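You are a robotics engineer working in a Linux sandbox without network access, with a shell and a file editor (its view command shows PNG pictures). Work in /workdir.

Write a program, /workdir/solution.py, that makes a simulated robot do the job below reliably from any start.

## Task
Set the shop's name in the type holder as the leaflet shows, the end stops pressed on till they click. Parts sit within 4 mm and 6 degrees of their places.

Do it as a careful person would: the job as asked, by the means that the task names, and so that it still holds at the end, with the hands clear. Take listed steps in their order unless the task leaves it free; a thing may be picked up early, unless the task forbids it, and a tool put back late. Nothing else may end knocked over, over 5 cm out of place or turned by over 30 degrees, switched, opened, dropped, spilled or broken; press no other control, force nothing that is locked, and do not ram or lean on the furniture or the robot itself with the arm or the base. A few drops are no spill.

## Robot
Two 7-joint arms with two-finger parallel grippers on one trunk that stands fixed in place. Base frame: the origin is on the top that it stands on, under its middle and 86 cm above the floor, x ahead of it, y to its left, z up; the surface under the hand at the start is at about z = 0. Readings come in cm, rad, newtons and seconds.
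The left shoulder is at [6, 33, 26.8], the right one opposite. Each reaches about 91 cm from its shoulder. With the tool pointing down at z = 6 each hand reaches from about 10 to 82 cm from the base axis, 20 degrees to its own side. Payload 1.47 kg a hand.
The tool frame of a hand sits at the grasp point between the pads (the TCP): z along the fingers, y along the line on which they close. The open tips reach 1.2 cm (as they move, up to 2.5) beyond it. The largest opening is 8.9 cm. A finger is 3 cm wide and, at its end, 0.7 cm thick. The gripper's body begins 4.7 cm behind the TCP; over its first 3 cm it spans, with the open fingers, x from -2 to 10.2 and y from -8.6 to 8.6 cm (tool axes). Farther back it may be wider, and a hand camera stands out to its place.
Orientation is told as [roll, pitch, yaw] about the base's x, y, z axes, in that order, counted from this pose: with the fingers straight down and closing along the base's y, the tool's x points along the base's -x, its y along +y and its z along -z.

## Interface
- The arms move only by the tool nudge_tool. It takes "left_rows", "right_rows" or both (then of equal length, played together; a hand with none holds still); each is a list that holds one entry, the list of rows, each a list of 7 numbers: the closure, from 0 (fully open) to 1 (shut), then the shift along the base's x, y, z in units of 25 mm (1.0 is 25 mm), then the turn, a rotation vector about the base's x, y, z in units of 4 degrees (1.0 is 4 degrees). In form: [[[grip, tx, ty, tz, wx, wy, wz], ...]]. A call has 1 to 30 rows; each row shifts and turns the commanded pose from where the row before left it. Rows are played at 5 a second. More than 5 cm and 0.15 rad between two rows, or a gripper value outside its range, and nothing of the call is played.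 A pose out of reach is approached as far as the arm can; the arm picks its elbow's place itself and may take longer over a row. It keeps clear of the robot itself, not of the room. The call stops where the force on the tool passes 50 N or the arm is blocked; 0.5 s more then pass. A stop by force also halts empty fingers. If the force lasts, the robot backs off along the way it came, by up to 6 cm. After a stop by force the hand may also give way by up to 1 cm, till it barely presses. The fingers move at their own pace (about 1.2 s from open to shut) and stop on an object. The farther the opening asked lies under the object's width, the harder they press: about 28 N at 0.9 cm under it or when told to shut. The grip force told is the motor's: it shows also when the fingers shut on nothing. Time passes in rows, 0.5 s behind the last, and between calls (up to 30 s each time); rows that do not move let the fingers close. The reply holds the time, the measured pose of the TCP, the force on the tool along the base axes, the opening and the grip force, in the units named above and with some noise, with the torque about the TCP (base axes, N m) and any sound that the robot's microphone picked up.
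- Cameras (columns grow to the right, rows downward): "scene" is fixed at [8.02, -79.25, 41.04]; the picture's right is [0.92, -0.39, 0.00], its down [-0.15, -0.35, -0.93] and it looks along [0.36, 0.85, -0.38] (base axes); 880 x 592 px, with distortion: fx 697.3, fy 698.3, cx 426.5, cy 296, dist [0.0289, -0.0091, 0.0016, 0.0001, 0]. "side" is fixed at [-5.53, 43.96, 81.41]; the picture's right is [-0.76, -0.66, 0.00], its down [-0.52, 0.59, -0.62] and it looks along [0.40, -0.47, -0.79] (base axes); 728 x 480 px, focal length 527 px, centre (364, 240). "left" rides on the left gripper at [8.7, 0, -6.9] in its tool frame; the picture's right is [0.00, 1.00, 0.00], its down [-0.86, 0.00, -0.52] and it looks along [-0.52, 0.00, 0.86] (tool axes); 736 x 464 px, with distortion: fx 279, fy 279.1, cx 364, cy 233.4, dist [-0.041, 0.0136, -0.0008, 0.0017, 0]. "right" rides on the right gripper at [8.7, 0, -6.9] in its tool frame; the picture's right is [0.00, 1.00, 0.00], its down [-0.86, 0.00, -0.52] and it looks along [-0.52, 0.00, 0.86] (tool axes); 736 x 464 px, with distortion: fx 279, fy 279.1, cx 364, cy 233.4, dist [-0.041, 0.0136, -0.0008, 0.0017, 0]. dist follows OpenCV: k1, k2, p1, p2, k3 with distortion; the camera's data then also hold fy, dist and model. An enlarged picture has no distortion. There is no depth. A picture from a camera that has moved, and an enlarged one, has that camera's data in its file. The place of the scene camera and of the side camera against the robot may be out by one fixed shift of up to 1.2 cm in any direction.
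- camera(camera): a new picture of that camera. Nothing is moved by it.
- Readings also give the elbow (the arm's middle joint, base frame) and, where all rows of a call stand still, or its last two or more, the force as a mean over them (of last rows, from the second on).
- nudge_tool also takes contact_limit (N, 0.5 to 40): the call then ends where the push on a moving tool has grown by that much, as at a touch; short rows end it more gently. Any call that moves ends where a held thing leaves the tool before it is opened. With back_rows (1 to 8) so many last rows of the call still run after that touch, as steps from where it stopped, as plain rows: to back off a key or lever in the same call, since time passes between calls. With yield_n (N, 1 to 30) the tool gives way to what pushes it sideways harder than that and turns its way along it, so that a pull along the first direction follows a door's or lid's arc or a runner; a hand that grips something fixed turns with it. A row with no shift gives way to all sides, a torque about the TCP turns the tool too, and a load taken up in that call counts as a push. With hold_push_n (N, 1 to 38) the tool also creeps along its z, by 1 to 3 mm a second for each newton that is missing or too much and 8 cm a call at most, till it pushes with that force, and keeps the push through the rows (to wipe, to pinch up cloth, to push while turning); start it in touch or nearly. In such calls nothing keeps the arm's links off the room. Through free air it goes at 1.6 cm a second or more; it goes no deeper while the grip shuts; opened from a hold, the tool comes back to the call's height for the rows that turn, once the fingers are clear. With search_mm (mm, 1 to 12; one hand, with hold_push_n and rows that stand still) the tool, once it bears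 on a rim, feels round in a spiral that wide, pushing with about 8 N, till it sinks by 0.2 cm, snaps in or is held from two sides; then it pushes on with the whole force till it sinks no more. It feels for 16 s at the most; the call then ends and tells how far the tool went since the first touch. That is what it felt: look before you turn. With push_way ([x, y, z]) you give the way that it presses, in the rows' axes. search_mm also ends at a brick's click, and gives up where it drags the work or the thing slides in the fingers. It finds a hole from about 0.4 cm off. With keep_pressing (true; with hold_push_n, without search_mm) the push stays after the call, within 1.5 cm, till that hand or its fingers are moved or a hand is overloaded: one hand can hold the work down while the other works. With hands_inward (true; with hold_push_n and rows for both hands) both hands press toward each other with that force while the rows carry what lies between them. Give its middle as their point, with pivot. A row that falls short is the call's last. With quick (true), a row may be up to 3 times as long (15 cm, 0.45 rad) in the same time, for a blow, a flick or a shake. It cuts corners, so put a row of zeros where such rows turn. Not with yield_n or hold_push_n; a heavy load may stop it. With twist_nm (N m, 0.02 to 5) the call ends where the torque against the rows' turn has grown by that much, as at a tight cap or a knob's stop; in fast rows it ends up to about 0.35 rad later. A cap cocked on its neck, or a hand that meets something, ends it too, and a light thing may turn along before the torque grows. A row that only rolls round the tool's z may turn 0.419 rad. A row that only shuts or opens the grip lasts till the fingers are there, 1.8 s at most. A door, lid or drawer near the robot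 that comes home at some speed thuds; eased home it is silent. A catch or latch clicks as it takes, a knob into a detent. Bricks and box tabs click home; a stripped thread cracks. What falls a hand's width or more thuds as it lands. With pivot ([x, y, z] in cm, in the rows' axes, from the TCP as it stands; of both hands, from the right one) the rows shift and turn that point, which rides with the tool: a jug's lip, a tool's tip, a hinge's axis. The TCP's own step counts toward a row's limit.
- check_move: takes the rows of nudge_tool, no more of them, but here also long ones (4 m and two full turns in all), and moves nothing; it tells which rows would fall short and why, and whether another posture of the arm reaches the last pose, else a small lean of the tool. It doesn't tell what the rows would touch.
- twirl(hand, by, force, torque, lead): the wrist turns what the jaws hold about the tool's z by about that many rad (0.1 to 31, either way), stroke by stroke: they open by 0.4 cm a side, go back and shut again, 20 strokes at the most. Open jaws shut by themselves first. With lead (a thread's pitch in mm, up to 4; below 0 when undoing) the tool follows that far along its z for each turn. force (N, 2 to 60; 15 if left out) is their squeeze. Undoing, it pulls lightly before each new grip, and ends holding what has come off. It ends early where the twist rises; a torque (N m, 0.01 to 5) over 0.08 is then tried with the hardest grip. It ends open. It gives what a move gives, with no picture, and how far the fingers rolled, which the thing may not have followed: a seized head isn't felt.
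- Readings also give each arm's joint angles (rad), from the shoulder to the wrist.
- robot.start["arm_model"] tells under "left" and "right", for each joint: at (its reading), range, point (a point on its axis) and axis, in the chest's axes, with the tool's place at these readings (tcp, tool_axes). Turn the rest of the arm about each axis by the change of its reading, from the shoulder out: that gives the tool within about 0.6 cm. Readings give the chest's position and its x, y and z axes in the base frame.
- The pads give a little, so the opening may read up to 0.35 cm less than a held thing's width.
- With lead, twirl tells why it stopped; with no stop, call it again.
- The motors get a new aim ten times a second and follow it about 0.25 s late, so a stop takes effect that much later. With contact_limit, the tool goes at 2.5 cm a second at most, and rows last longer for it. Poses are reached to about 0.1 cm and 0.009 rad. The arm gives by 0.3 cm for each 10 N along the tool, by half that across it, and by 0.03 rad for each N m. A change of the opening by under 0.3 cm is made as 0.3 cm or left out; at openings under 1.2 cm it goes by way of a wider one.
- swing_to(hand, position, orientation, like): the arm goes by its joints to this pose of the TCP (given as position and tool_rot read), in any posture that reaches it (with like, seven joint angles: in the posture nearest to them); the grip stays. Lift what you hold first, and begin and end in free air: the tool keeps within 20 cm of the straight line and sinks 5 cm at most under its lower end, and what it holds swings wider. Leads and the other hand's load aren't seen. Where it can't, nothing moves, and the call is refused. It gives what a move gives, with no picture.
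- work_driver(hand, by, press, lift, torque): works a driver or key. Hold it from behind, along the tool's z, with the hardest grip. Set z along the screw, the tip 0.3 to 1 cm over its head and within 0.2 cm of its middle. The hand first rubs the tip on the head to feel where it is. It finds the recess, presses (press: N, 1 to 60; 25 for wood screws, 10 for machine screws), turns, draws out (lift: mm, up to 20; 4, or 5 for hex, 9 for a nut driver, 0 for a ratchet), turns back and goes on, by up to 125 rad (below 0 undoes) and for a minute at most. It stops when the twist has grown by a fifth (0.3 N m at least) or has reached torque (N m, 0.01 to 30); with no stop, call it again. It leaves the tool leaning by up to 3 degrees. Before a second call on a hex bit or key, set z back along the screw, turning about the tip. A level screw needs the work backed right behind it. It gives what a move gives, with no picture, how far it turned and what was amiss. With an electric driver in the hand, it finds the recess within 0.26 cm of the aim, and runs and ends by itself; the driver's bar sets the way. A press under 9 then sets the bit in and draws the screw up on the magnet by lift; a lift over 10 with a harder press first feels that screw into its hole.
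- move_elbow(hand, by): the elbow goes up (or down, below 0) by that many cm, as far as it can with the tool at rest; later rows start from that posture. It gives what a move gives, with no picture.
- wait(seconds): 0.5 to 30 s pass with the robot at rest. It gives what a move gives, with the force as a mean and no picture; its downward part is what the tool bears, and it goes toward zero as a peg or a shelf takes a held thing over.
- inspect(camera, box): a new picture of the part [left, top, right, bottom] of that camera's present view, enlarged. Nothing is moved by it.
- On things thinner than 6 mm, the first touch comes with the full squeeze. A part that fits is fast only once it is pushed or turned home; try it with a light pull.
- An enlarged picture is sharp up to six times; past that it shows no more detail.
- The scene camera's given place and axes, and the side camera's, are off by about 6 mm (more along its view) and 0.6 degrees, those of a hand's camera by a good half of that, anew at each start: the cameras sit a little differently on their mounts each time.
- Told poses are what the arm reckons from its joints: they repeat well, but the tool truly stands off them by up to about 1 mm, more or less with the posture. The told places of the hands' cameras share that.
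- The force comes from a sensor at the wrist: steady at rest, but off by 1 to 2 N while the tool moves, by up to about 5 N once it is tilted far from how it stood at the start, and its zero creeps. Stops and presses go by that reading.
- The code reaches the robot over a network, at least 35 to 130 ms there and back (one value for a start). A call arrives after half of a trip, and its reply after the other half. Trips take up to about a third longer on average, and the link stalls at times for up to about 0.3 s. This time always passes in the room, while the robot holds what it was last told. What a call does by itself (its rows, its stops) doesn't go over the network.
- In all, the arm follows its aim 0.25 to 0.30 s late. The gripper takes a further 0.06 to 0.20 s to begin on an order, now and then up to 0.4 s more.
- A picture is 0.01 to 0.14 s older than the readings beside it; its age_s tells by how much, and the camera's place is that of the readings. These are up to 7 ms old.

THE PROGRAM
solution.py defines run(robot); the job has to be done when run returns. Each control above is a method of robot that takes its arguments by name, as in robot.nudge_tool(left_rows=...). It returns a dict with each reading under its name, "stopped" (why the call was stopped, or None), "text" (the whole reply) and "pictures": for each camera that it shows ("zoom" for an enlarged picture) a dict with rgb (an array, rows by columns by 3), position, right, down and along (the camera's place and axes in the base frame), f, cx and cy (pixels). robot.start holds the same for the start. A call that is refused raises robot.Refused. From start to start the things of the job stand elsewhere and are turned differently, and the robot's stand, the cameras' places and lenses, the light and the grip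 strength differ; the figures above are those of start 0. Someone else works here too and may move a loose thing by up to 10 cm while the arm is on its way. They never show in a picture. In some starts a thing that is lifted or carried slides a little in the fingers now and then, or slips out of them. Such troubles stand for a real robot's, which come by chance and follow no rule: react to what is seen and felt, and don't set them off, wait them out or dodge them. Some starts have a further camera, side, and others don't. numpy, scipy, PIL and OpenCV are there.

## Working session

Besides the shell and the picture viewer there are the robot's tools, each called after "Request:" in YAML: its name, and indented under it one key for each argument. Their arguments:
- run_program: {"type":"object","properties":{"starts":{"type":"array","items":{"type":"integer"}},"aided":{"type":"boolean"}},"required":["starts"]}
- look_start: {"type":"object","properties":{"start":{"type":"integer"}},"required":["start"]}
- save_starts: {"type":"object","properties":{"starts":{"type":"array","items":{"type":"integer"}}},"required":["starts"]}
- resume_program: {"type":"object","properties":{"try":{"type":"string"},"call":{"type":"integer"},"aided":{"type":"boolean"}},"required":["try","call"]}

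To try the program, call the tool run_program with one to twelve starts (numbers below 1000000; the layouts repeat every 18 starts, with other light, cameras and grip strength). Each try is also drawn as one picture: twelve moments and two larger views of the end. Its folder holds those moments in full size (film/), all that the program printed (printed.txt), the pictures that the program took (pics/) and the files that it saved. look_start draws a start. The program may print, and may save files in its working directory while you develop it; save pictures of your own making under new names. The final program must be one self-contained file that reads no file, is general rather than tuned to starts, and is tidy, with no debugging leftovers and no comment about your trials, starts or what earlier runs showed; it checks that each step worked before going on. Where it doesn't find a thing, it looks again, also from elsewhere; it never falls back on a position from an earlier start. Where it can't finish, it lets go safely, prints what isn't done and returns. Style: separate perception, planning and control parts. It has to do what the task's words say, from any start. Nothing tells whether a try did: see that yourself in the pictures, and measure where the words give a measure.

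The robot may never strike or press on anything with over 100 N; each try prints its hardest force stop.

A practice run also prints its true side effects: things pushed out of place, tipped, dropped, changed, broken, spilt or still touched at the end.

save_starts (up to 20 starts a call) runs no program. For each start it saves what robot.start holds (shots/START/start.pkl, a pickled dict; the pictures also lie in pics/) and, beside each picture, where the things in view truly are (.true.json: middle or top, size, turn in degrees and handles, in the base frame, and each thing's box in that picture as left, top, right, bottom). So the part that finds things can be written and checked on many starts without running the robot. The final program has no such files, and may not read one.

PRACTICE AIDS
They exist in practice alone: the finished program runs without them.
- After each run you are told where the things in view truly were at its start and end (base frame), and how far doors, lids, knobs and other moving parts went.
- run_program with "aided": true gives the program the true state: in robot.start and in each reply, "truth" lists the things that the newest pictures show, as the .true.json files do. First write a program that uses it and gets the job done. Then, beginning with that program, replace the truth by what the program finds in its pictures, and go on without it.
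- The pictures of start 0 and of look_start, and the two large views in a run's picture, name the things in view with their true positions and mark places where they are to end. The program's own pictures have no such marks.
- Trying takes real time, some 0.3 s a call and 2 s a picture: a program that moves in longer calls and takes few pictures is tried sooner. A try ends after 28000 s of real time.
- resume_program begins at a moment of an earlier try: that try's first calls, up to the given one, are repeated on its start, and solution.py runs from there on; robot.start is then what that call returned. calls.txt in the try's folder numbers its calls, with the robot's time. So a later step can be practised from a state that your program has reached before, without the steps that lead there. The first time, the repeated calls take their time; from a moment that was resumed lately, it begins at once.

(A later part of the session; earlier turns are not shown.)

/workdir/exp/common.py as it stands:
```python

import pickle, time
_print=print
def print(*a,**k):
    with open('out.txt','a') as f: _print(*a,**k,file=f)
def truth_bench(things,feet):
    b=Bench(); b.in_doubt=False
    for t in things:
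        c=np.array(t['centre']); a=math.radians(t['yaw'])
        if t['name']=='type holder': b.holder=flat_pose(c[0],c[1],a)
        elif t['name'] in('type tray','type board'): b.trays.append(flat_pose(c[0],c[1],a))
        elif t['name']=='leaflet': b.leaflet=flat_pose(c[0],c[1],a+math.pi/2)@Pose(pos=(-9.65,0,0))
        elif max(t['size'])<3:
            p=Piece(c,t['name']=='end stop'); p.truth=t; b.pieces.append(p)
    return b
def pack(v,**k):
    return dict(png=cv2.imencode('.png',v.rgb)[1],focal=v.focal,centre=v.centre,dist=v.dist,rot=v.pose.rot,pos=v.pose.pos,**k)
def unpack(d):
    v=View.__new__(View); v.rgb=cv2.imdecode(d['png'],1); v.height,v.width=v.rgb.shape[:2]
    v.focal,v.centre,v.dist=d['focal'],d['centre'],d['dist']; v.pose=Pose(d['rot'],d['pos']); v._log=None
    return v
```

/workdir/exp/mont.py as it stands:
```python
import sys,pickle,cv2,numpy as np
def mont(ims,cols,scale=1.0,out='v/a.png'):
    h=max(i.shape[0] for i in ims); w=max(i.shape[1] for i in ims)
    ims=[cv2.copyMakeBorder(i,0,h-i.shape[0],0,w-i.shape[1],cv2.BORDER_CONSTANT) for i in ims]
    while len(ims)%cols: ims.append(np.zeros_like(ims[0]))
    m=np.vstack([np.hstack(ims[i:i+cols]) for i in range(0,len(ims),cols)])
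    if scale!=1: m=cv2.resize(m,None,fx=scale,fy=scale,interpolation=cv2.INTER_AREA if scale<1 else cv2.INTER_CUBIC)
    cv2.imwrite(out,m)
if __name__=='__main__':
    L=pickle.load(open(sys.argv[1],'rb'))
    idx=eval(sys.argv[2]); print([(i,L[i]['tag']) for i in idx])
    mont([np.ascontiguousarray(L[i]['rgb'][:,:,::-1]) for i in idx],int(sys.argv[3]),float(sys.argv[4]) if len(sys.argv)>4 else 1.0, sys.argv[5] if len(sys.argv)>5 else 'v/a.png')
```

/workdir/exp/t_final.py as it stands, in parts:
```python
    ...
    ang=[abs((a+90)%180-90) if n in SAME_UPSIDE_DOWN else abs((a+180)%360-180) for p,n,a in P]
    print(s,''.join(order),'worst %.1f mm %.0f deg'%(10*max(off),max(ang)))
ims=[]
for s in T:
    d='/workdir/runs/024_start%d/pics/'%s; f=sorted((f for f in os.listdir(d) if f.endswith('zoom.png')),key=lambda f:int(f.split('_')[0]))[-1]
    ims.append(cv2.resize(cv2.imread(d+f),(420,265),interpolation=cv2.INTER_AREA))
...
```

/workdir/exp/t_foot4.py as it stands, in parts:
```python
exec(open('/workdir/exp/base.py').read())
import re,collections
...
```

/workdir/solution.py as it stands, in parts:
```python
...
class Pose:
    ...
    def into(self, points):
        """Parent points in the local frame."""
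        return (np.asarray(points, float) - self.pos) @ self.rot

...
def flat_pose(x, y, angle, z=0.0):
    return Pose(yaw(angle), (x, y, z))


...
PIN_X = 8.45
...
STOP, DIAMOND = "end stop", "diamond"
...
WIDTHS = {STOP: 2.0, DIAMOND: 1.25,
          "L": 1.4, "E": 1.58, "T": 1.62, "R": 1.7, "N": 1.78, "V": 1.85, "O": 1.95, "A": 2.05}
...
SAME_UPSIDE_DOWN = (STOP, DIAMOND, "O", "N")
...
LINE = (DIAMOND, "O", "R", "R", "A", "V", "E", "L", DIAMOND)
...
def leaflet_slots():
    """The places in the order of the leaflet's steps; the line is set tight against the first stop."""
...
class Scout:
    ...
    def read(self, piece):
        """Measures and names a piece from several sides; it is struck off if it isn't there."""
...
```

Request:
run_program:
  starts: [306,307,308,309,310,311,312,313,314,315,316,317]

```text
start 306: the program ran to its end; ended at 999 s after 535 calls; force stops 0; side effects: none; picture: runs/032_start306/film.png
truly, at the start (base frame, cm): type holder middle [28.7, -2.6, 1.7], turned -48.0 degrees; diamond type middle [36.6, 32.0, 1.2], turned -170.0 degrees; letter l type middle [24.4, -35.2, 1.2], turned -145.0 degrees; letter e type middle [21.7, 27.9, 0.8], turned -129.0 degrees; letter v type middle [31.3, 21.9, 2.3], turned -18.0 degrees; letter a type middle [31.6, -35.4, 2.3], turned 30.0 degrees; letter r type middle [21.5, 16.4, 1.1], turned 95.0 degrees; letter r type middle [31.2, -16.2, 0.9], turned -139.0 degrees; letter o type middle [21.0, 34.0, 1.0], turned -49.0 degrees; diamond type middle [37.4, -28.4, 1.5], turned 128.0 degrees; end stop middle [27.1, 33.6, 2.0], turned -50.0 degrees; end stop middle [34.5, -23.1, 1.4], turned -74.0 degrees; letter t type middle [32.7, 27.5, 2.2], turned -86.0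 degrees; type tray middle [30.0, 24.6, 0.7], turned -87.0 degrees; leaflet middle [62.3, -6.1, 13.3], turned -83.0 degrees; letter n type middle [32.4, -29.1, 2.2], turned -61.0 degrees
truly, at the end (base frame, cm): type holder middle [28.7, -2.6, 1.7], turned -49.0 degrees; diamond type middle [33.2, -7.7, 3.4], turned -49.0 degrees; letter l type middle [25.2, 1.3, 3.4], turned -49.0 degrees; letter e type middle [26.2, 0.2, 3.4], turned -49.0 degrees; letter v type middle [27.3, -1.0, 3.4], turned -49.0 degrees; letter a type middle [28.6, -2.5, 3.4], turned -49.0 degrees; letter r type middle [31.0, -5.1, 3.4], turned -49.0 degrees; letter r type middle [29.8, -3.9, 3.4], turned -49.0 degrees; letter o type middle [32.2, -6.5, 3.4], turned -49.0 degrees; diamond type middle [24.2, 2.5, 3.4], turned 132.0 degrees; end stop middle [34.3, -8.9, 3.2], turned -49.0 degrees; end stop middle [23.1, 3.8, 3.2], turned -49.0 degrees; letter n type middle [32.4, -29.1, 2.2], turned -61.0 degrees; letter t type middle [32.7, 27.5, 2.2], turned -86.0 degrees; type board middle [28.6, -28.2, 0.7], turned -61.0 degrees; type tray middle [30.0, 24.6, 0.7], turned -87.0 degrees
Setback: the end stop stands a quarter turn from how it looked.
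The name is set and both end stops have clicked.

start 307: the program ran to its end; ended at 1122 s after 572 calls; force stops 0; side effects: none; picture: runs/032_start307/film.png
truly, at the start (base frame, cm): type holder middle [30.3, -2.5, 1.7], turned 20.0 degrees; diamond type middle [37.5, 40.0, 1.1], turned 114.0 degrees; letter l type middle [22.7, -18.8, 1.2], turned -100.0 degrees; letter e type middle [27.8, 35.3, 2.2], turned -120.0 degrees; letter v type middle [24.0, 25.2, 1.5], turned 72.0 degrees; letter a type middle [32.8, -11.9, 1.0], turned -120.0 degrees; letter r type middle [21.7, 34.0, 0.9], turned 49.0 degrees; letter r type middle [21.5, -22.1, 0.9], turned 130.0 degrees; letter o type middle [27.9, 30.0, 2.2], turned -78.0 degrees; diamond type middle [29.4, -38.9, 1.2], turned -2.0 degrees; end stop middle [35.9, 19.5, 2.0], turned -101.0 degrees; end stop middle [33.3, -18.9, 2.0], turned -84.0 degrees; leaflet middle [63.3, -7.4, 13.3], turned -91.0 degrees; letter t type middle [33.4, 31.1, 2.2], turned -78.0 degrees; type tray middle [31.2, 27.9, 0.7], turned -78.0 degrees; letter n type middle [32.8, -28.9, 2.2], turned -90.0 degrees
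truly, at the end (base frame, cm): type holder middle [30.3, -2.5, 1.7], turned 20.0 degrees; diamond type middle [24.0, -4.8, 3.4], turned 19.0 degrees; letter l type middle [25.3, -4.3, 3.4], turned 19.0 degrees; letter e type middle [26.7, -3.8, 3.4], turned 19.0 degrees; letter v type middle [28.3, -3.2, 3.4], turned 19.0 degrees; letter a type middle [30.2, -2.6, 3.4], turned 19.0 degrees; letter r type middle [31.9, -1.9, 3.4], turned 19.0 degrees; letter r type middle [33.5, -1.3, 3.4], turned 19.0 degrees; letter o type middle [35.3, -0.8, 3.4], turned -161.0 degrees; diamond type middle [36.8, -0.2, 3.4], turned -161.0 degrees; end stop middle [38.3, 0.3, 3.2], turned -161.0 degrees; end stop middle [22.3, -5.3, 3.2], turned 19.0 degrees; letter t type middle [33.4, 31.1, 2.2], turned -78.0 degrees; letter n type middle [32.8, -28.9, 2.2], turned -90.0 degrees; type tray middle [31.2, 27.9, 0.7], turned -78.0 degrees; type board middle [30.0, -26.2, 0.7], turned -90.0 degrees
The name is set and both end stops have clicked.

start 308: the program ran to its end; ended at 1123 s after 585 calls; force stops 0; side effects: none; picture: runs/032_start308/film.png
truly, at the start (base frame, cm): type holder middle [18.8, -5.1, 1.7], turned 46.0 degrees; diamond type middle [12.7, 23.5, 1.2], turned -180.0 degrees; letter l type middle [11.1, -41.7, 0.7], turned 10.0 degrees; letter e type middle [17.7, 13.3, 2.2], turned 1.0 degrees; letter v type middle [21.9, 13.9, 2.2], turned 38.0 degrees; letter a type middle [28.7, -29.2, 1.1], turned 82.0 degrees; letter r type middle [21.4, 30.1, 2.2], turned -165.0 degrees; letter r type middle [14.5, -37.3, 2.4], turned 139.0 degrees; letter o type middle [14.7, 7.2, 1.1], turned -2.0 degrees; diamond type middle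 [26.8, -37.9, 1.2], turned 13.0 degrees; end stop middle [28.2, 18.7, 1.0], turned -100.0 degrees; end stop middle [12.8, -22.8, 1.0], turned 173.0 degrees; leaflet middle [53.2, 7.6, 13.3], turned -89.0 degrees; letter n type middle [22.7, -32.9, 2.2], turned -95.0 degrees; type board middle [20.2, -30.0, 0.7], turned -95.0 degrees; letter t type middle [22.8, 23.9, 2.2], turned -90.0 degrees
truly, at the end (base frame, cm): type holder middle [18.8, -5.1, 1.7], turned 45.0 degrees; diamond type middle [14.1, -10.0, 3.4], turned -134.0 degrees; letter l type middle [15.1, -8.9, 3.4], turned 46.0 degrees; letter e type middle [16.1, -7.8, 3.4], turned 46.0 degrees; letter v type middle [17.3, -6.6, 3.4], turned 46.0 degrees; letter a type middle [18.7, -5.2, 3.4], turned 46.0 degrees; letter r type middle [21.2, -2.7, 3.4], turned 46.0 degrees; letter r type middle [20.0, -3.9, 3.4], turned 46.0 degrees; letter o type middle [22.5, -1.3, 3.4], turned -134.0 degrees; diamond type middle [23.6, -0.2, 3.4], turned 46.0 degrees; end stop middle [12.9, -11.1, 3.2], turned 46.0 degrees; end stop middle [24.7, 1.0, 3.2], turned -133.0 degrees; letter n type middle [22.7, -32.9, 2.2], turned -95.0 degrees; type board middle [20.2, -30.0, 0.7], turned -95.0 degrees; letter t type middle [22.8, 23.9, 2.2], turned -90.0 degrees; type tray middle [20.0, 21.2, 0.7], turned -90.0 degrees
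Setback: the diamond doesn't show in its place.
The name is set and both end stops have clicked.

start 309: the program ran to its end; ended at 1022 s after 525 calls; force stops 0; side effects: none; picture: runs/032_start309/film.png
truly, at the start (base frame, cm): type holder middle [27.6, -11.2, 1.7], turned -170.0 degrees; diamond type middle [32.3, 10.7, 1.2], turned -147.0 degrees; letter l type middle [20.2, -20.7, 1.2], turned -167.0 degrees; letter e type middle [27.5, 12.4, 2.2], turned -135.0 degrees; letter v type middle [17.0, 25.3, 0.9], turned -62.0 degrees; letter a type middle [19.3, -39.8, 1.0], turned 31.0 degrees; letter r type middle [19.9, 13.3, 2.4], turned -23.0 degrees; letter r type middle [27.2, -38.1, 2.4], turned 49.0 degrees; letter o type middle [17.4, 32.2, 1.5], turned 108.0 degrees; diamond type middle [23.4, -32.6, 2.3], turned 59.0 degrees; end stop middle [32.4, 30.2, 1.4], turned 84.0 degrees; end stop middle [32.0, -28.0, 2.2], turned -8.0 degrees; leaflet middle [59.6, 4.4, 13.3], turned -79.0 degrees; letter n type middle [30.5, -33.6, 2.2], turned -89.0 degrees; letter t type middle [27.8, 23.9, 2.2], turned -90.0 degrees; type tray middle [25.0, 21.2, 0.7], turned -90.0 degrees
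truly, at the end (base frame, cm): type holder middle [27.6, -11.2, 1.7], turned -170.0 degrees; diamond type middle [20.8, -12.4, 3.4], turned -169.0 degrees; letter l type middle [32.8, -10.3, 3.4], turned -170.0 degrees; letter e type middle [31.3, -10.5, 3.4], turned -170.0 degrees; letter v type middle [29.7, -10.8, 3.4], turned -169.0 degrees; letter a type middle [27.7, -11.2, 3.4], turned -169.0 degrees; letter r type middle [25.9, -11.5, 3.4], turned -169.0 degrees; letter r type middle [24.2, -11.8, 3.4], turned -169.0 degrees; letter o type middle [22.4, -12.1, 3.4], turned 11.0 degrees; diamond type middle [34.1, -10.1, 3.4], turned 11.0 degrees; end stop middle [36.0, -9.7, 3.2], turned 10.0 degrees; end stop middle [19.3, -12.7, 3.2], turned 11.0 degrees; letter n type middle [30.5, -33.6, 2.2], turned -89.0 degrees; type board middle [27.7, -31.0, 0.7], turned -89.0 degrees; letter t type middle [27.8, 23.9, 2.2], turned -90.0 degrees; type tray middle [25.0, 21.2, 0.7], turned -90.0 degrees
The name is set and both end stops have clicked.

start 310: the program ran to its end; ended at 1058 s after 567 calls; force stops 0; side effects: none; picture: runs/032_start310/film.png
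truly, at the start (base frame, cm): type holder middle [24.8, 4.1, 1.7], turned 9.0 degrees; diamond type middle [11.2, 18.5, 1.1], turned 107.0 degrees; letter l type middle [28.5, -27.2, 0.7], turned -173.0 degrees; letter e type middle [12.9, 22.7, 1.2], turned -161.0 degrees; letter v type middle [22.1, 33.6, 2.2], turned -82.0 degrees; letter a type middle [28.6, -13.6, 1.0], turned 45.0 degrees; letter r type middle [28.7, 16.3, 1.1], turned 97.0 degrees; letter r type middle [13.4, -12.0, 1.1], turned 14.0 degrees; letter o type middle [29.3, 28.8, 1.0], turned 22.0 degrees; diamond type middle [22.0, -39.6, 0.6], turned 132.0 degrees; end stop middle [21.2, 16.7, 2.2], turned -112.0 degrees; end stop middle [12.4, -26.1, 1.4], turned 150.0 degrees; leaflet middle [56.8, -2.8, 13.3], turned -93.0 degrees; letter t type middle [23.1, 27.2, 2.2], turned -89.0 degrees; type tray middle [20.3, 24.5, 0.7], turned -89.0 degrees; letter n type middle [22.8, -28.9, 2.2], turned -90.0 degrees
truly, at the end (base frame, cm): type holder middle [24.8, 4.1, 1.7], turned 9.0 degrees; diamond type middle [31.6, 5.1, 3.4], turned 9.0 degrees; letter l type middle [19.6, 3.3, 3.4], turned 9.0 degrees; letter e type middle [21.0, 3.5, 3.4], turned 9.0 degrees; letter v type middle [22.7, 3.8, 3.4], turned 9.0 degrees; letter a type middle [24.6, 4.1, 3.4], turned 9.0 degrees; letter r type middle [28.2, 4.6, 3.4], turned 9.0 degrees; letter r type middle [26.5, 4.4, 3.4], turned 9.0 degrees; letter o type middle [30.0, 4.9, 3.4], turned -171.0 degrees; diamond type middle [18.1, 3.1, 3.4], turned 10.0 degrees; end stop middle [33.2, 5.4, 3.2], turned -171.0 degrees; end stop middle [16.4, 2.8, 3.2], turned -172.0 degrees; letter n type middle [22.8, -28.9, 2.2], turned -90.0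 degrees; letter t type middle [23.1, 27.2, 2.2], turned -89.0 degrees; type board middle [20.0, -26.2, 0.7], turned -90.0 degrees; type tray middle [20.3, 24.5, 0.7], turned -89.0 degrees
The name is set and both end stops have clicked.

start 311: the program ran to its end; ended at 1053 s after 547 calls; force stops 0; side effects: none; picture: runs/032_start311/film.png
truly, at the start (base frame, cm): type holder middle [23.3, -5.5, 1.7], turned -15.0 degrees; diamond type middle [31.3, 9.7, 0.6], turned 145.0 degrees; letter l type middle [24.2, -36.2, 2.3], turned 130.0 degrees; letter e type middle [18.1, 32.7, 0.8], turned -164.0 degrees; letter v type middle [16.0, 16.0, 0.9], turned -111.0 degrees; letter a type middle [32.6, -22.6, 1.6], turned 43.0 degrees; letter r type middle [24.7, 27.3, 2.3], turned -170.0 degrees; letter r type middle [19.7, -37.8, 2.4], turned -61.0 degrees; letter o type middle [32.7, 17.2, 1.0], turned -30.0 degrees; diamond type middle [29.7, -38.0, 2.2], turned -18.0 degrees; end stop middle [21.4, 15.7, 2.0], turned -97.0 degrees; end stop middle [16.9, -24.4, 1.0], turned 167.0 degrees; letter t type middle [28.3, 25.7, 2.2], turned -97.0 degrees; leaflet middle [58.6, -8.2, 13.3], turned -97.0 degrees; type tray middle [25.2, 23.3, 0.7], turned -98.0 degrees; letter n type middle [28.0, -31.4, 2.2], turned -89.0 degrees
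truly, at the end (base frame, cm): type holder middle [23.3, -5.5, 1.7], turned -15.0 degrees; diamond type middle [16.7, -3.7, 3.4], turned -16.0 degrees; letter l type middle [18.2, -4.1, 3.4], turned -15.0 degrees; letter e type middle [19.6, -4.5, 3.4], turned -15.0 degrees; letter v type middle [21.3, -4.9, 3.4], turned -15.0 degrees; letter a type middle [23.2, -5.5, 3.4], turned -15.0 degrees; letter r type middle [25.0, -5.9, 3.4], turned -15.0 degrees; letter r type middle [26.6, -6.4, 3.4], turned -15.0 degrees; letter o type middle [28.4, -6.9, 3.4], turned -15.0 degrees; diamond type middle [29.9, -7.3, 3.4], turned 165.0 degrees; end stop middle [31.5, -7.7, 3.2], turned 165.0 degrees; end stop middle [15.1, -3.2, 3.2], turned 164.0 degrees; letter n type middle [27.9, -31.4, 2.2], turned -89.0 degrees; type board middle [25.1, -28.7, 0.7], turned -89.0 degrees; letter t type middle [28.3, 25.7, 2.2], turned -97.0 degrees; type tray middle [25.2, 23.3, 0.7], turned -98.0 degrees
The name is set and both end stops have clicked.

start 312: the program ran to its end; ended at 1153 s after 629 calls; force stops 0; side effects: none; picture: runs/032_start312/film.png
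truly, at the start (base frame, cm): type holder middle [28.7, -5.6, 1.7], turned 21.0 degrees; diamond type middle [32.5, 29.8, 1.2], turned -2.0 degrees; letter l type middle [33.4, -27.8, 1.1], turned 61.0 degrees; letter e type middle [23.5, 18.4, 2.2], turned 16.0 degrees; letter v type middle [15.9, 33.5, 0.9], turned 2.0 degrees; letter a type middle [27.1, -21.3, 2.3], turned -63.0 degrees; letter r type middle [20.2, 14.0, 1.2], turned -90.0 degrees; letter r type middle [34.0, -21.6, 0.9], turned 45.0 degrees; letter o type middle [27.0, 22.6, 2.2], turned 7.0 degrees; diamond type middle [15.3, -37.3, 0.6], turned 95.0 degrees; end stop middle [20.5, 22.9, 2.0], turned 172.0 degrees; end stop middle [17.7, -19.4, 1.0], turned 50.0 degrees; leaflet middle [56.5, -7.7, 13.3], turned -91.0 degrees; letter n type middle [27.1, -33.2, 2.2], turned -97.0 degrees; letter t type middle [27.2, 29.3, 2.2], turned -88.0 degrees; type board middle [24.7, -30.2, 0.7], turned -97.0 degrees
truly, at the end (base frame, cm): type holder middle [28.7, -5.6, 1.7], turned 21.0 degrees; diamond type middle [35.1, -3.1, 3.4], turned -159.0 degrees; letter l type middle [23.8, -7.5, 3.4], turned 22.0 degrees; letter e type middle [25.2, -7.0, 3.4], turned 22.0 degrees; letter v type middle [26.8, -6.4, 3.4], turned 22.0 degrees; letter a type middle [28.6, -5.6, 3.4], turned 22.0 degrees; letter r type middle [31.9, -4.3, 3.4], turned 22.0 degrees; letter r type middle [30.3, -4.9, 3.4], turned 22.0 degrees; letter o type middle [33.6, -3.7, 3.4], turned -159.0 degrees; diamond type middle [22.4, -8.1, 3.4], turned -157.0 degrees; end stop middle [36.6, -2.5, 3.2], turned -159.0 degrees; end stop middle [20.8, -8.7, 3.2], turned 21.0 degrees; letter n type middle [27.1, -33.2, 2.2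], turned -97.0 degrees; letter t type middle [27.2, 29.3, 2.2], turned -88.0 degrees; type board middle [24.7, -30.2, 0.7], turned -97.0 degrees; type tray middle [24.5, 26.5, 0.7], turned -88.0 degrees
Setback: the end stop slipped out on the way.
Setback: no way was found to take the V.
Setback: no way was found to take the V.
The name is set and both end stops have clicked.

start 313: the program ran to its end; ended at 856 s after 451 calls; force stops 0; side effects: none; picture: runs/032_start313/film.png
truly, at the start (base frame, cm): type holder middle [33.7, -17.3, 1.7], turned -172.0 degrees; diamond type middle [35.6, 14.2, 1.2], turned 156.0 degrees; letter l type middle [32.4, -48.0, 2.4], turned -48.0 degrees; letter e type middle [29.3, 17.3, 2.3], turned -108.0 degrees; letter v type middle [38.3, 5.7, 0.9], turned -179.0 degrees; letter a type middle [23.1, -40.9, 1.1], turned -97.0 degrees; letter r type middle [21.2, 0.8, 1.1], turned 71.0 degrees; letter r type middle [36.1, -45.8, 2.2], turned 164.0 degrees; letter o type middle [32.7, 1.4, 2.2], turned -175.0 degrees; diamond type middle [35.2, -31.2, 2.4], turned 137.0 degrees; end stop middle [23.1, 16.0, 2.2], turned 54.0 degrees; end stop middle [31.0, -32.0, 2.2], turned -6.0 degrees; letter n type middle [34.3, -41.5, 2.2], turned -83.0 degrees; type board middle [31.2, -39.2, 0.7], turned -83.0 degrees; letter t type middle [31.4, 12.4, 2.2], turned -84.0 degrees; leaflet middle [64.5, -20.0, 13.3], turned -90.0 degrees
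truly, at the end (base frame, cm): type holder middle [33.7, -17.3, 1.7], turned -173.0 degrees; diamond type middle [26.9, -18.2, 3.4], turned -173.0 degrees; letter l type middle [39.0, -16.5, 3.4], turned -173.0 degrees; letter e type middle [37.5, -16.8, 3.4], turned -173.0 degrees; letter v type middle [35.8, -17.0, 3.4], turned -173.0 degrees; letter a type middle [33.8, -17.2, 3.4], turned -173.0 degrees; letter r type middle [32.0, -17.5, 3.4], turned -173.0 degrees; letter r type middle [30.3, -17.7, 3.4], turned -173.0 degrees; letter o type middle [28.5, -17.9, 3.4], turned -173.0 degrees; diamond type middle [40.5, -16.3, 3.4], turned -172.0 degrees; end stop middle [25.3, -18.4, 3.2], turned 7.0 degrees; end stop middle [42.1, -16.2, 3.2], turned 8.0 degrees; letter n type middle [34.3, -41.5, 2.2], turned -83.0 degrees; type board middle [31.2, -39.2, 0.7], turned -83.0 degrees
The name is set and both end stops have clicked.

start 314: the program ran to its end; ended at 1071 s after 559 calls; force stops 0; side effects: none; picture: runs/032_start314/film.png
truly, at the start (base frame, cm): type holder middle [22.5, 0.7, 1.7], turned -163.0 degrees; diamond type middle [17.0, 37.8, 1.1], turned -101.0 degrees; letter l type middle [29.4, -14.0, 2.2], turned -176.0 degrees; letter e type middle [18.1, 20.5, 0.8], turned -123.0 degrees; letter v type middle [24.3, 20.6, 2.3], turned 138.0 degrees; letter a type middle [25.7, -19.5, 2.4], turned 40.0 degrees; letter r type middle [30.0, 25.4, 2.3], turned 21.0 degrees; letter r type middle [16.7, -26.0, 0.9], turned -158.0 degrees; letter o type middle [20.8, 30.0, 2.3], turned -88.0 degrees; diamond type middle [19.2, -10.0, 1.5], turned -19.0 degrees; end stop middle [33.7, 31.7, 1.0], turned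 121.0 degrees; end stop middle [23.9, -30.5, 2.0], turned -50.0 degrees; leaflet middle [62.4, 12.4, 13.3], turned -98.0 degrees; letter t type middle [28.3, 31.3, 2.2], turned -90.0 degrees; type tray middle [25.5, 28.6, 0.7], turned -90.0 degrees; letter n type middle [28.2, -24.9, 2.2], turned -87.0 degrees
truly, at the end (base frame, cm): type holder middle [22.5, 0.7, 1.7], turned -163.0 degrees; diamond type middle [29.0, 2.7, 3.4], turned -162.0 degrees; letter l type middle [27.5, 2.3, 3.4], turned -163.0 degrees; letter e type middle [26.1, 1.9, 3.4], turned -163.0 degrees; letter v type middle [24.5, 1.4, 3.4], turned -163.0 degrees; letter a type middle [22.6, 0.7, 3.4], turned -163.0 degrees; letter r type middle [19.2, -0.3, 3.4], turned -163.0 degrees; letter r type middle [20.8, 0.2, 3.4], turned -163.0 degrees; letter o type middle [17.5, -0.8, 3.4], turned 17.0 degrees; diamond type middle [15.9, -1.3, 3.4], turned 17.0 degrees; end stop middle [30.6, 3.2, 3.2], turned 17.0 degrees; end stop middle [14.4, -1.8, 3.2], turned 17.0 degrees; letter t type middle [28.3, 31.3, 2.2], turned -90.0 degrees; type tray middle [25.5, 28.6, 0.7], turned -90.0 degrees; letter n type middle [28.2, -24.9, 2.2], turned -87.0 degrees; type board middle [25.3, -22.4, 0.7], turned -86.0 degrees
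Setback: the R slipped out on the way.
The name is set and both end stops have clicked.

start 315: the program ran to its end; ended at 1095 s after 576 calls; force stops 0; side effects: none; picture: runs/032_start315/film.png
truly, at the start (base frame, cm): type holder middle [33.2, 4.8, 1.7], turned 127.0 degrees; diamond type middle [33.5, 44.8, 0.6], turned 88.0 degrees; letter l type middle [30.5, -13.2, 2.3], turned -156.0 degrees; letter e type middle [37.4, 21.2, 1.2], turned -21.0 degrees; letter v type middle [21.0, 35.7, 0.9], turned -32.0 degrees; letter a type middle [38.9, -34.1, 1.0], turned 143.0 degrees; letter r type middle [32.5, 23.9, 2.2], turned 39.0 degrees; letter r type middle [33.0, -30.1, 2.2], turned -95.0 degrees; letter o type middle [27.1, 40.1, 2.2], turned -172.0 degrees; diamond type middle [21.8, -28.4, 0.6], turned -169.0 degrees; end stop middle [33.2, 38.7, 2.0], turned -5.0 degrees; end stop middle [23.2, -24.1, 1.4], turned -132.0 degrees; letter t type middle [32.8, 33.9, 2.2], turned -90.0 degrees; type tray middle [30.0, 31.2, 0.7], turned -90.0 degrees; letter n type middle [33.4, -24.7, 2.2], turned -95.0 degrees; leaflet middle [64.5, 3.3, 13.3], turned -89.0 degrees
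truly, at the end (base frame, cm): type holder middle [33.1, 4.8, 1.7], turned 127.0 degrees; diamond type middle [37.3, -0.7, 3.4], turned 127.0 degrees; letter l type middle [36.3, 0.6, 3.4], turned 128.0 degrees; letter e type middle [35.5, 1.8, 3.4], turned 128.0 degrees; letter v type middle [34.4, 3.1, 3.4], turned 128.0 degrees; letter a type middle [33.2, 4.7, 3.4], turned 128.0 degrees; letter r type middle [31.1, 7.5, 3.4], turned 128.0 degrees; letter r type middle [32.1, 6.2, 3.4], turned 128.0 degrees; letter o type middle [29.9, 8.9, 3.4], turned 128.0 degrees; diamond type middle [29.0, 10.2, 3.4], turned -52.0 degrees; end stop middle [28.0, 11.5, 3.2], turned -52.0 degrees; end stop middle [38.3, -1.9, 3.2], turned -53.0 degrees; letter t type middle [32.8, 33.9, 2.2], turned -90.0 degrees; type tray middle [30.0, 31.2, 0.7], turned -90.0 degrees; letter n type middle [33.4, -24.7, 2.2], turned -95.0 degrees; type board middle [30.9, -21.8, 0.7], turned -95.0 degrees
Setback: the diamond slipped out.
The name is set and both end stops have clicked.

start 316: the program ran to its end; ended at 1529 s after 812 calls; force stops 0; side effects: none; picture: runs/032_start316/film.png
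truly, at the start (base frame, cm): type holder middle [29.1, -4.0, 1.7], turned 30.0 degrees; diamond type middle [16.3, 19.9, 1.1], turned 63.0 degrees; letter l type middle [26.7, -38.9, 2.2], turned 140.0 degrees; letter e type middle [32.0, 26.3, 2.3], turned -82.0 degrees; letter v type middle [18.3, 27.7, 1.1], turned 83.0 degrees; letter a type middle [27.0, -20.7, 2.2], turned -126.0 degrees; letter r type middle [32.9, 16.0, 0.9], turned -129.0 degrees; letter r type middle [34.1, -24.9, 0.9], turned 25.0 degrees; letter o type middle [21.2, 12.5, 2.3], turned -135.0 degrees; diamond type middle [18.7, -27.8, 1.2], turned 16.0 degrees; end stop middle [22.0, 33.5, 1.4], turned -8.0 degrees; end stop middle [19.1, -32.8, 1.0], turned -129.0 degrees; letter t type middle [28.9, 22.0, 2.2], turned -109.0 degrees; leaflet middle [60.4, -1.4, 13.3], turned -86.0 degrees; type tray middle [25.4, 20.4, 0.7], turned -109.0 degrees; letter n type middle [30.6, -31.0, 2.2], turned -68.0 degrees
truly, at the end (base frame, cm): type holder middle [29.1, -4.0, 1.7], turned 30.0 degrees; diamond type middle [23.4, -7.2, 3.4], turned -150.0 degrees; letter l type middle [24.5, -6.6, 3.4], turned 30.0 degrees; letter e type middle [25.8, -5.8, 3.4], turned 30.0 degrees; letter v type middle [27.3, -5.0, 3.4], turned 30.0 degrees; letter a type middle [29.0, -4.1, 3.4], turned 30.0 degrees; letter r type middle [32.1, -2.3, 3.4], turned 30.0 degrees; letter r type middle [30.6, -3.2, 3.4], turned 30.0 degrees; letter o type middle [33.7, -1.4, 3.4], turned -150.0 degrees; diamond type middle [35.1, -0.6, 3.4], turned 30.0 degrees; end stop middle [36.5, 0.2, 3.2], turned -150.0 degrees; end stop middle [21.7, -8.2, 3.2], turned -151.0 degrees; letter n type middle [30.6,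 -31.0, 2.2], turned -68.0 degrees; type board middle [27.0, -29.6, 0.7], turned -68.0 degrees; letter t type middle [28.9, 22.0, 2.2], turned -109.0 degrees; type tray middle [25.4, 20.4, 0.7], turned -109.0 degrees
Setback: the diamond slipped out on the way.
Setback: the R slipped out.
The name is set and both end stops have clicked.

start 317: the program ran to its end; ended at 808 s after 405 calls; force stops 0; side effects: none; picture: runs/032_start317/film.png
truly, at the start (base frame, cm): type holder middle [26.8, 1.1, 1.7], turned -59.0 degrees; diamond type middle [25.6, 25.7, 1.6], turned 171.0 degrees; letter l type middle [34.4, -24.2, 2.3], turned 130.0 degrees; letter e type middle [31.1, 19.1, 2.2], turned -36.0 degrees; letter v type middle [36.2, 21.7, 1.6], turned -137.0 degrees; letter a type middle [28.1, -34.1, 2.2], turned 77.0 degrees; letter r type middle [29.9, 24.2, 2.3], turned -177.0 degrees; letter r type middle [37.2, -38.5, 1.2], turned 64.0 degrees; letter o type middle [27.8, 35.0, 2.2], turned 7.0 degrees; diamond type middle [37.0, -17.7, 1.2], turned -10.0 degrees; end stop middle [34.4, 36.2, 2.2], turned -23.0 degrees; end stop middle [22.4, -29.5, 1.4], turned -54.0 degrees; letter t type middle [32.1, 30.4, 2.2], turned -94.0 degrees; type tray middle [29.1, 27.9, 0.7], turned -94.0 degrees; leaflet middle [67.9, 1.1, 13.3], turned -90.0 degrees; letter n type middle [32.8, -28.9, 2.2], turned -90.0 degrees
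truly, at the end (base frame, cm): type holder middle [26.8, 1.1, 1.7], turned -59.0 degrees; diamond type middle [23.4, 6.9, 3.4], turned -59.0 degrees; letter l type middle [24.1, 5.6, 3.4], turned -59.0 degrees; letter e type middle [24.8, 4.4, 3.4], turned -59.0 degrees; letter v type middle [25.7, 2.9, 3.4], turned -59.0 degrees; letter a type middle [26.7, 1.2, 3.4], turned -59.0 degrees; letter r type middle [27.7, -0.4, 3.4], turned -59.0 degrees; letter r type middle [28.6, -1.8, 3.4], turned -59.0 degrees; letter o type middle [29.5, -3.4, 3.4], turned 121.0 degrees; diamond type middle [30.4, -4.7, 3.4], turned 121.0 degrees; end stop middle [31.2, -6.1, 3.2], turned -59.0 degrees; end stop middle [22.4, 8.4, 3.2], turned -58.0 degrees; letter t type middle [32.1, 30.4, 2.2], turned -94.0 degrees; letter n type middle [32.8, -28.9, 2.2], turned -90.0 degrees; type tray middle [29.1, 27.9, 0.7], turned -94.0 degrees; type board middle [30.0, -26.2, 0.7], turned -90.0 degrees
The name is set and both end stops have clicked.
```

```bash
cd /workdir && cat > exp/t_final2.py <<'EOF'
exec(open('/workdir/exp/base.py').read())
import os,sys
# holder; then d L E V A R R O d S S as told (x, y, turn); all told heights were 3.4 (type) and 3.2 (stops)
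T=eval(open(sys.argv[2]).read()); RUN=sys.argv[1]
names=[DIAMOND,*"LEVARRO",DIAMOND,STOP,STOP]
slots=leaflet_slots(); slack=2*PIN_X-2-sum(WIDTHS[n] for n in LINE)
for s,txt in T.items():
    R=np.array([r.split() for r in txt.split('|')],float); H=flat_pose(*R[0,:2],math.radians(R[0,2])); out=[]
    P=[(H.into((x,y,0)),n,a-R[0,2]) for (x,y,a),n in zip(R[1:],names)]
    order=[n[0] for p,n,a in sorted(P,key=lambda t:-t[0][0])]
    off=[min(math.hypot(p[0]-(q.x-(n!=STOP)*slack/2),p[1]) for q in slots if q.name==n) for p,n,a in P]
    ang=[abs((a+90)%180-90) if n in SAME_UPSIDE_DOWN else abs((a+180)%360-180) for p,n,a in P]
    print(s,''.join(order),'worst %.1f mm %.0f deg'%(10*max(off),max(ang)))
ims=[]
for s in T:
    d='/workdir/runs/%s_start%d/pics/'%(RUN,s); f=sorted((f for f in os.listdir(d) if f.endswith('zoom.png')),key=lambda f:int(f.split('_')[0]))[-1]
    im=cv2.resize(cv2.imread(d+f),(420,265),interpolation=cv2.INTER_AREA); cv2.putText(im,str(s),(5,22),0,.7,(255,255,0),2); ims.append(im)
while len(ims)%3: ims.append(ims[0]*0)
cv2.imwrite('/workdir/v/end_%s.png'%RUN,np.vstack([np.hstack(ims[i:i+3]) for i in range(0,len(ims),3)]))
EOF
cat > exp/end032.txt <<'EOF'
{306:"28.7 -2.6 -49|33.2 -7.7 -49|25.2 1.3 -49|26.2 0.2 -49|27.3 -1.0 -49|28.6 -2.5 -49|31.0 -5.1 -49|29.8 -3.9 -49|32.2 -6.5 -49|24.2 2.5 132|34.3 -8.9 -49|23.1 3.8 -49",
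307:"30.3 -2.5 20|24.0 -4.8 19|25.3 -4.3 19|26.7 -3.8 19|28.3 -3.2 19|30.2 -2.6 19|31.9 -1.9 19|33.5 -1.3 19|35.3 -0.8 -161|36.8 -0.2 -161|38.3 0.3 -161|22.3 -5.3 19",
308:"18.8 -5.1 45|14.1 -10.0 -134|15.1 -8.9 46|16.1 -7.8 46|17.3 -6.6 46|18.7 -5.2 46|21.2 -2.7 46|20.0 -3.9 46|22.5 -1.3 -134|23.6 -0.2 46|12.9 -11.1 46|24.7 1.0 -133",
309:"27.6 -11.2 -170|20.8 -12.4 -169|32.8 -10.3 -170|31.3 -10.5 -170|29.7 -10.8 -169|27.7 -11.2 -169|25.9 -11.5 -169|24.2 -11.8 -169|22.4 -12.1 11|34.1 -10.1 11|36.0 -9.7 10|19.3 -12.7 11",
310:"24.8 4.1 9|31.6 5.1 9|19.6 3.3 9|21.0 3.5 9|22.7 3.8 9|24.6 4.1 9|28.2 4.6 9|26.5 4.4 9|30.0 4.9 -171|18.1 3.1 10|33.2 5.4 -171|16.4 2.8 -172",
311:"23.3 -5.5 -15|16.7 -3.7 -16|18.2 -4.1 -15|19.6 -4.5 -15|21.3 -4.9 -15|23.2 -5.5 -15|25.0 -5.9 -15|26.6 -6.4 -15|28.4 -6.9 -15|29.9 -7.3 165|31.5 -7.7 165|15.1 -3.2 164",
312:"28.7 -5.6 21|35.1 -3.1 -159|23.8 -7.5 22|25.2 -7.0 22|26.8 -6.4 22|28.6 -5.6 22|31.9 -4.3 22|30.3 -4.9 22|33.6 -3.7 -159|22.4 -8.1 -157|36.6 -2.5 -159|20.8 -8.7 21",
313:"33.7 -17.3 -173|26.9 -18.2 -173|39.0 -16.5 -173|37.5 -16.8 -173|35.8 -17.0 -173|33.8 -17.2 -173|32.0 -17.5 -173|30.3 -17.7 -173|28.5 -17.9 -173|40.5 -16.3 -172|25.3 -18.4 7|42.1 -16.2 8",
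314:"22.5 0.7 -163|29.0 2.7 -162|27.5 2.3 -163|26.1 1.9 -163|24.5 1.4 -163|22.6 0.7 -163|19.2 -0.3 -163|20.8 0.2 -163|17.5 -0.8 17|15.9 -1.3 17|30.6 3.2 17|14.4 -1.8 17",
315:"33.1 4.8 127|37.3 -0.7 127|36.3 0.6 128|35.5 1.8 128|34.4 3.1 128|33.2 4.7 128|31.1 7.5 128|32.1 6.2 128|29.9 8.9 128|29.0 10.2 -52|28.0 11.5 -52|38.3 -1.9 -53",
316:"29.1 -4.0 30|23.4 -7.2 -150|24.5 -6.6 30|25.8 -5.8 30|27.3 -5.0 30|29.0 -4.1 30|32.1 -2.3 30|30.6 -3.2 30|33.7 -1.4 -150|35.1 -0.6 30|36.5 0.2 -150|21.7 -8.2 -151",
317:"26.8 1.1 -59|23.4 6.9 -59|24.1 5.6 -59|24.8 4.4 -59|25.7 2.9 -59|26.7 1.2 -59|27.7 -0.4 -59|28.6 -1.8 -59|29.5 -3.4 121|30.4 -4.7 121|31.2 -6.1 -59|22.4 8.4 -58"}
EOF
python3 exp/t_final2.py 032 exp/end032.txt; cmp solution.py v/solution_032.py && echo same
```

```text
306 edORRAVELde worst 1.9 mm 1 deg
307 edORRAVELde worst 1.8 mm 1 deg
308 edORRAVELde worst 1.8 mm 2 deg
309 edORRAVELde worst 1.7 mm 1 deg
310 edORRAVELde worst 1.6 mm 1 deg
311 edORRAVELde worst 1.7 mm 1 deg
312 edORRAVELde worst 1.7 mm 2 deg
313 edORRAVELde worst 2.1 mm 1 deg
314 edORRAVELde worst 1.8 mm 1 deg
315 edORRAVELde worst 1.9 mm 1 deg
316 edORRAVELde worst 2.2 mm 1 deg
317 edORRAVELde worst 1.7 mm 1 deg
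same
```

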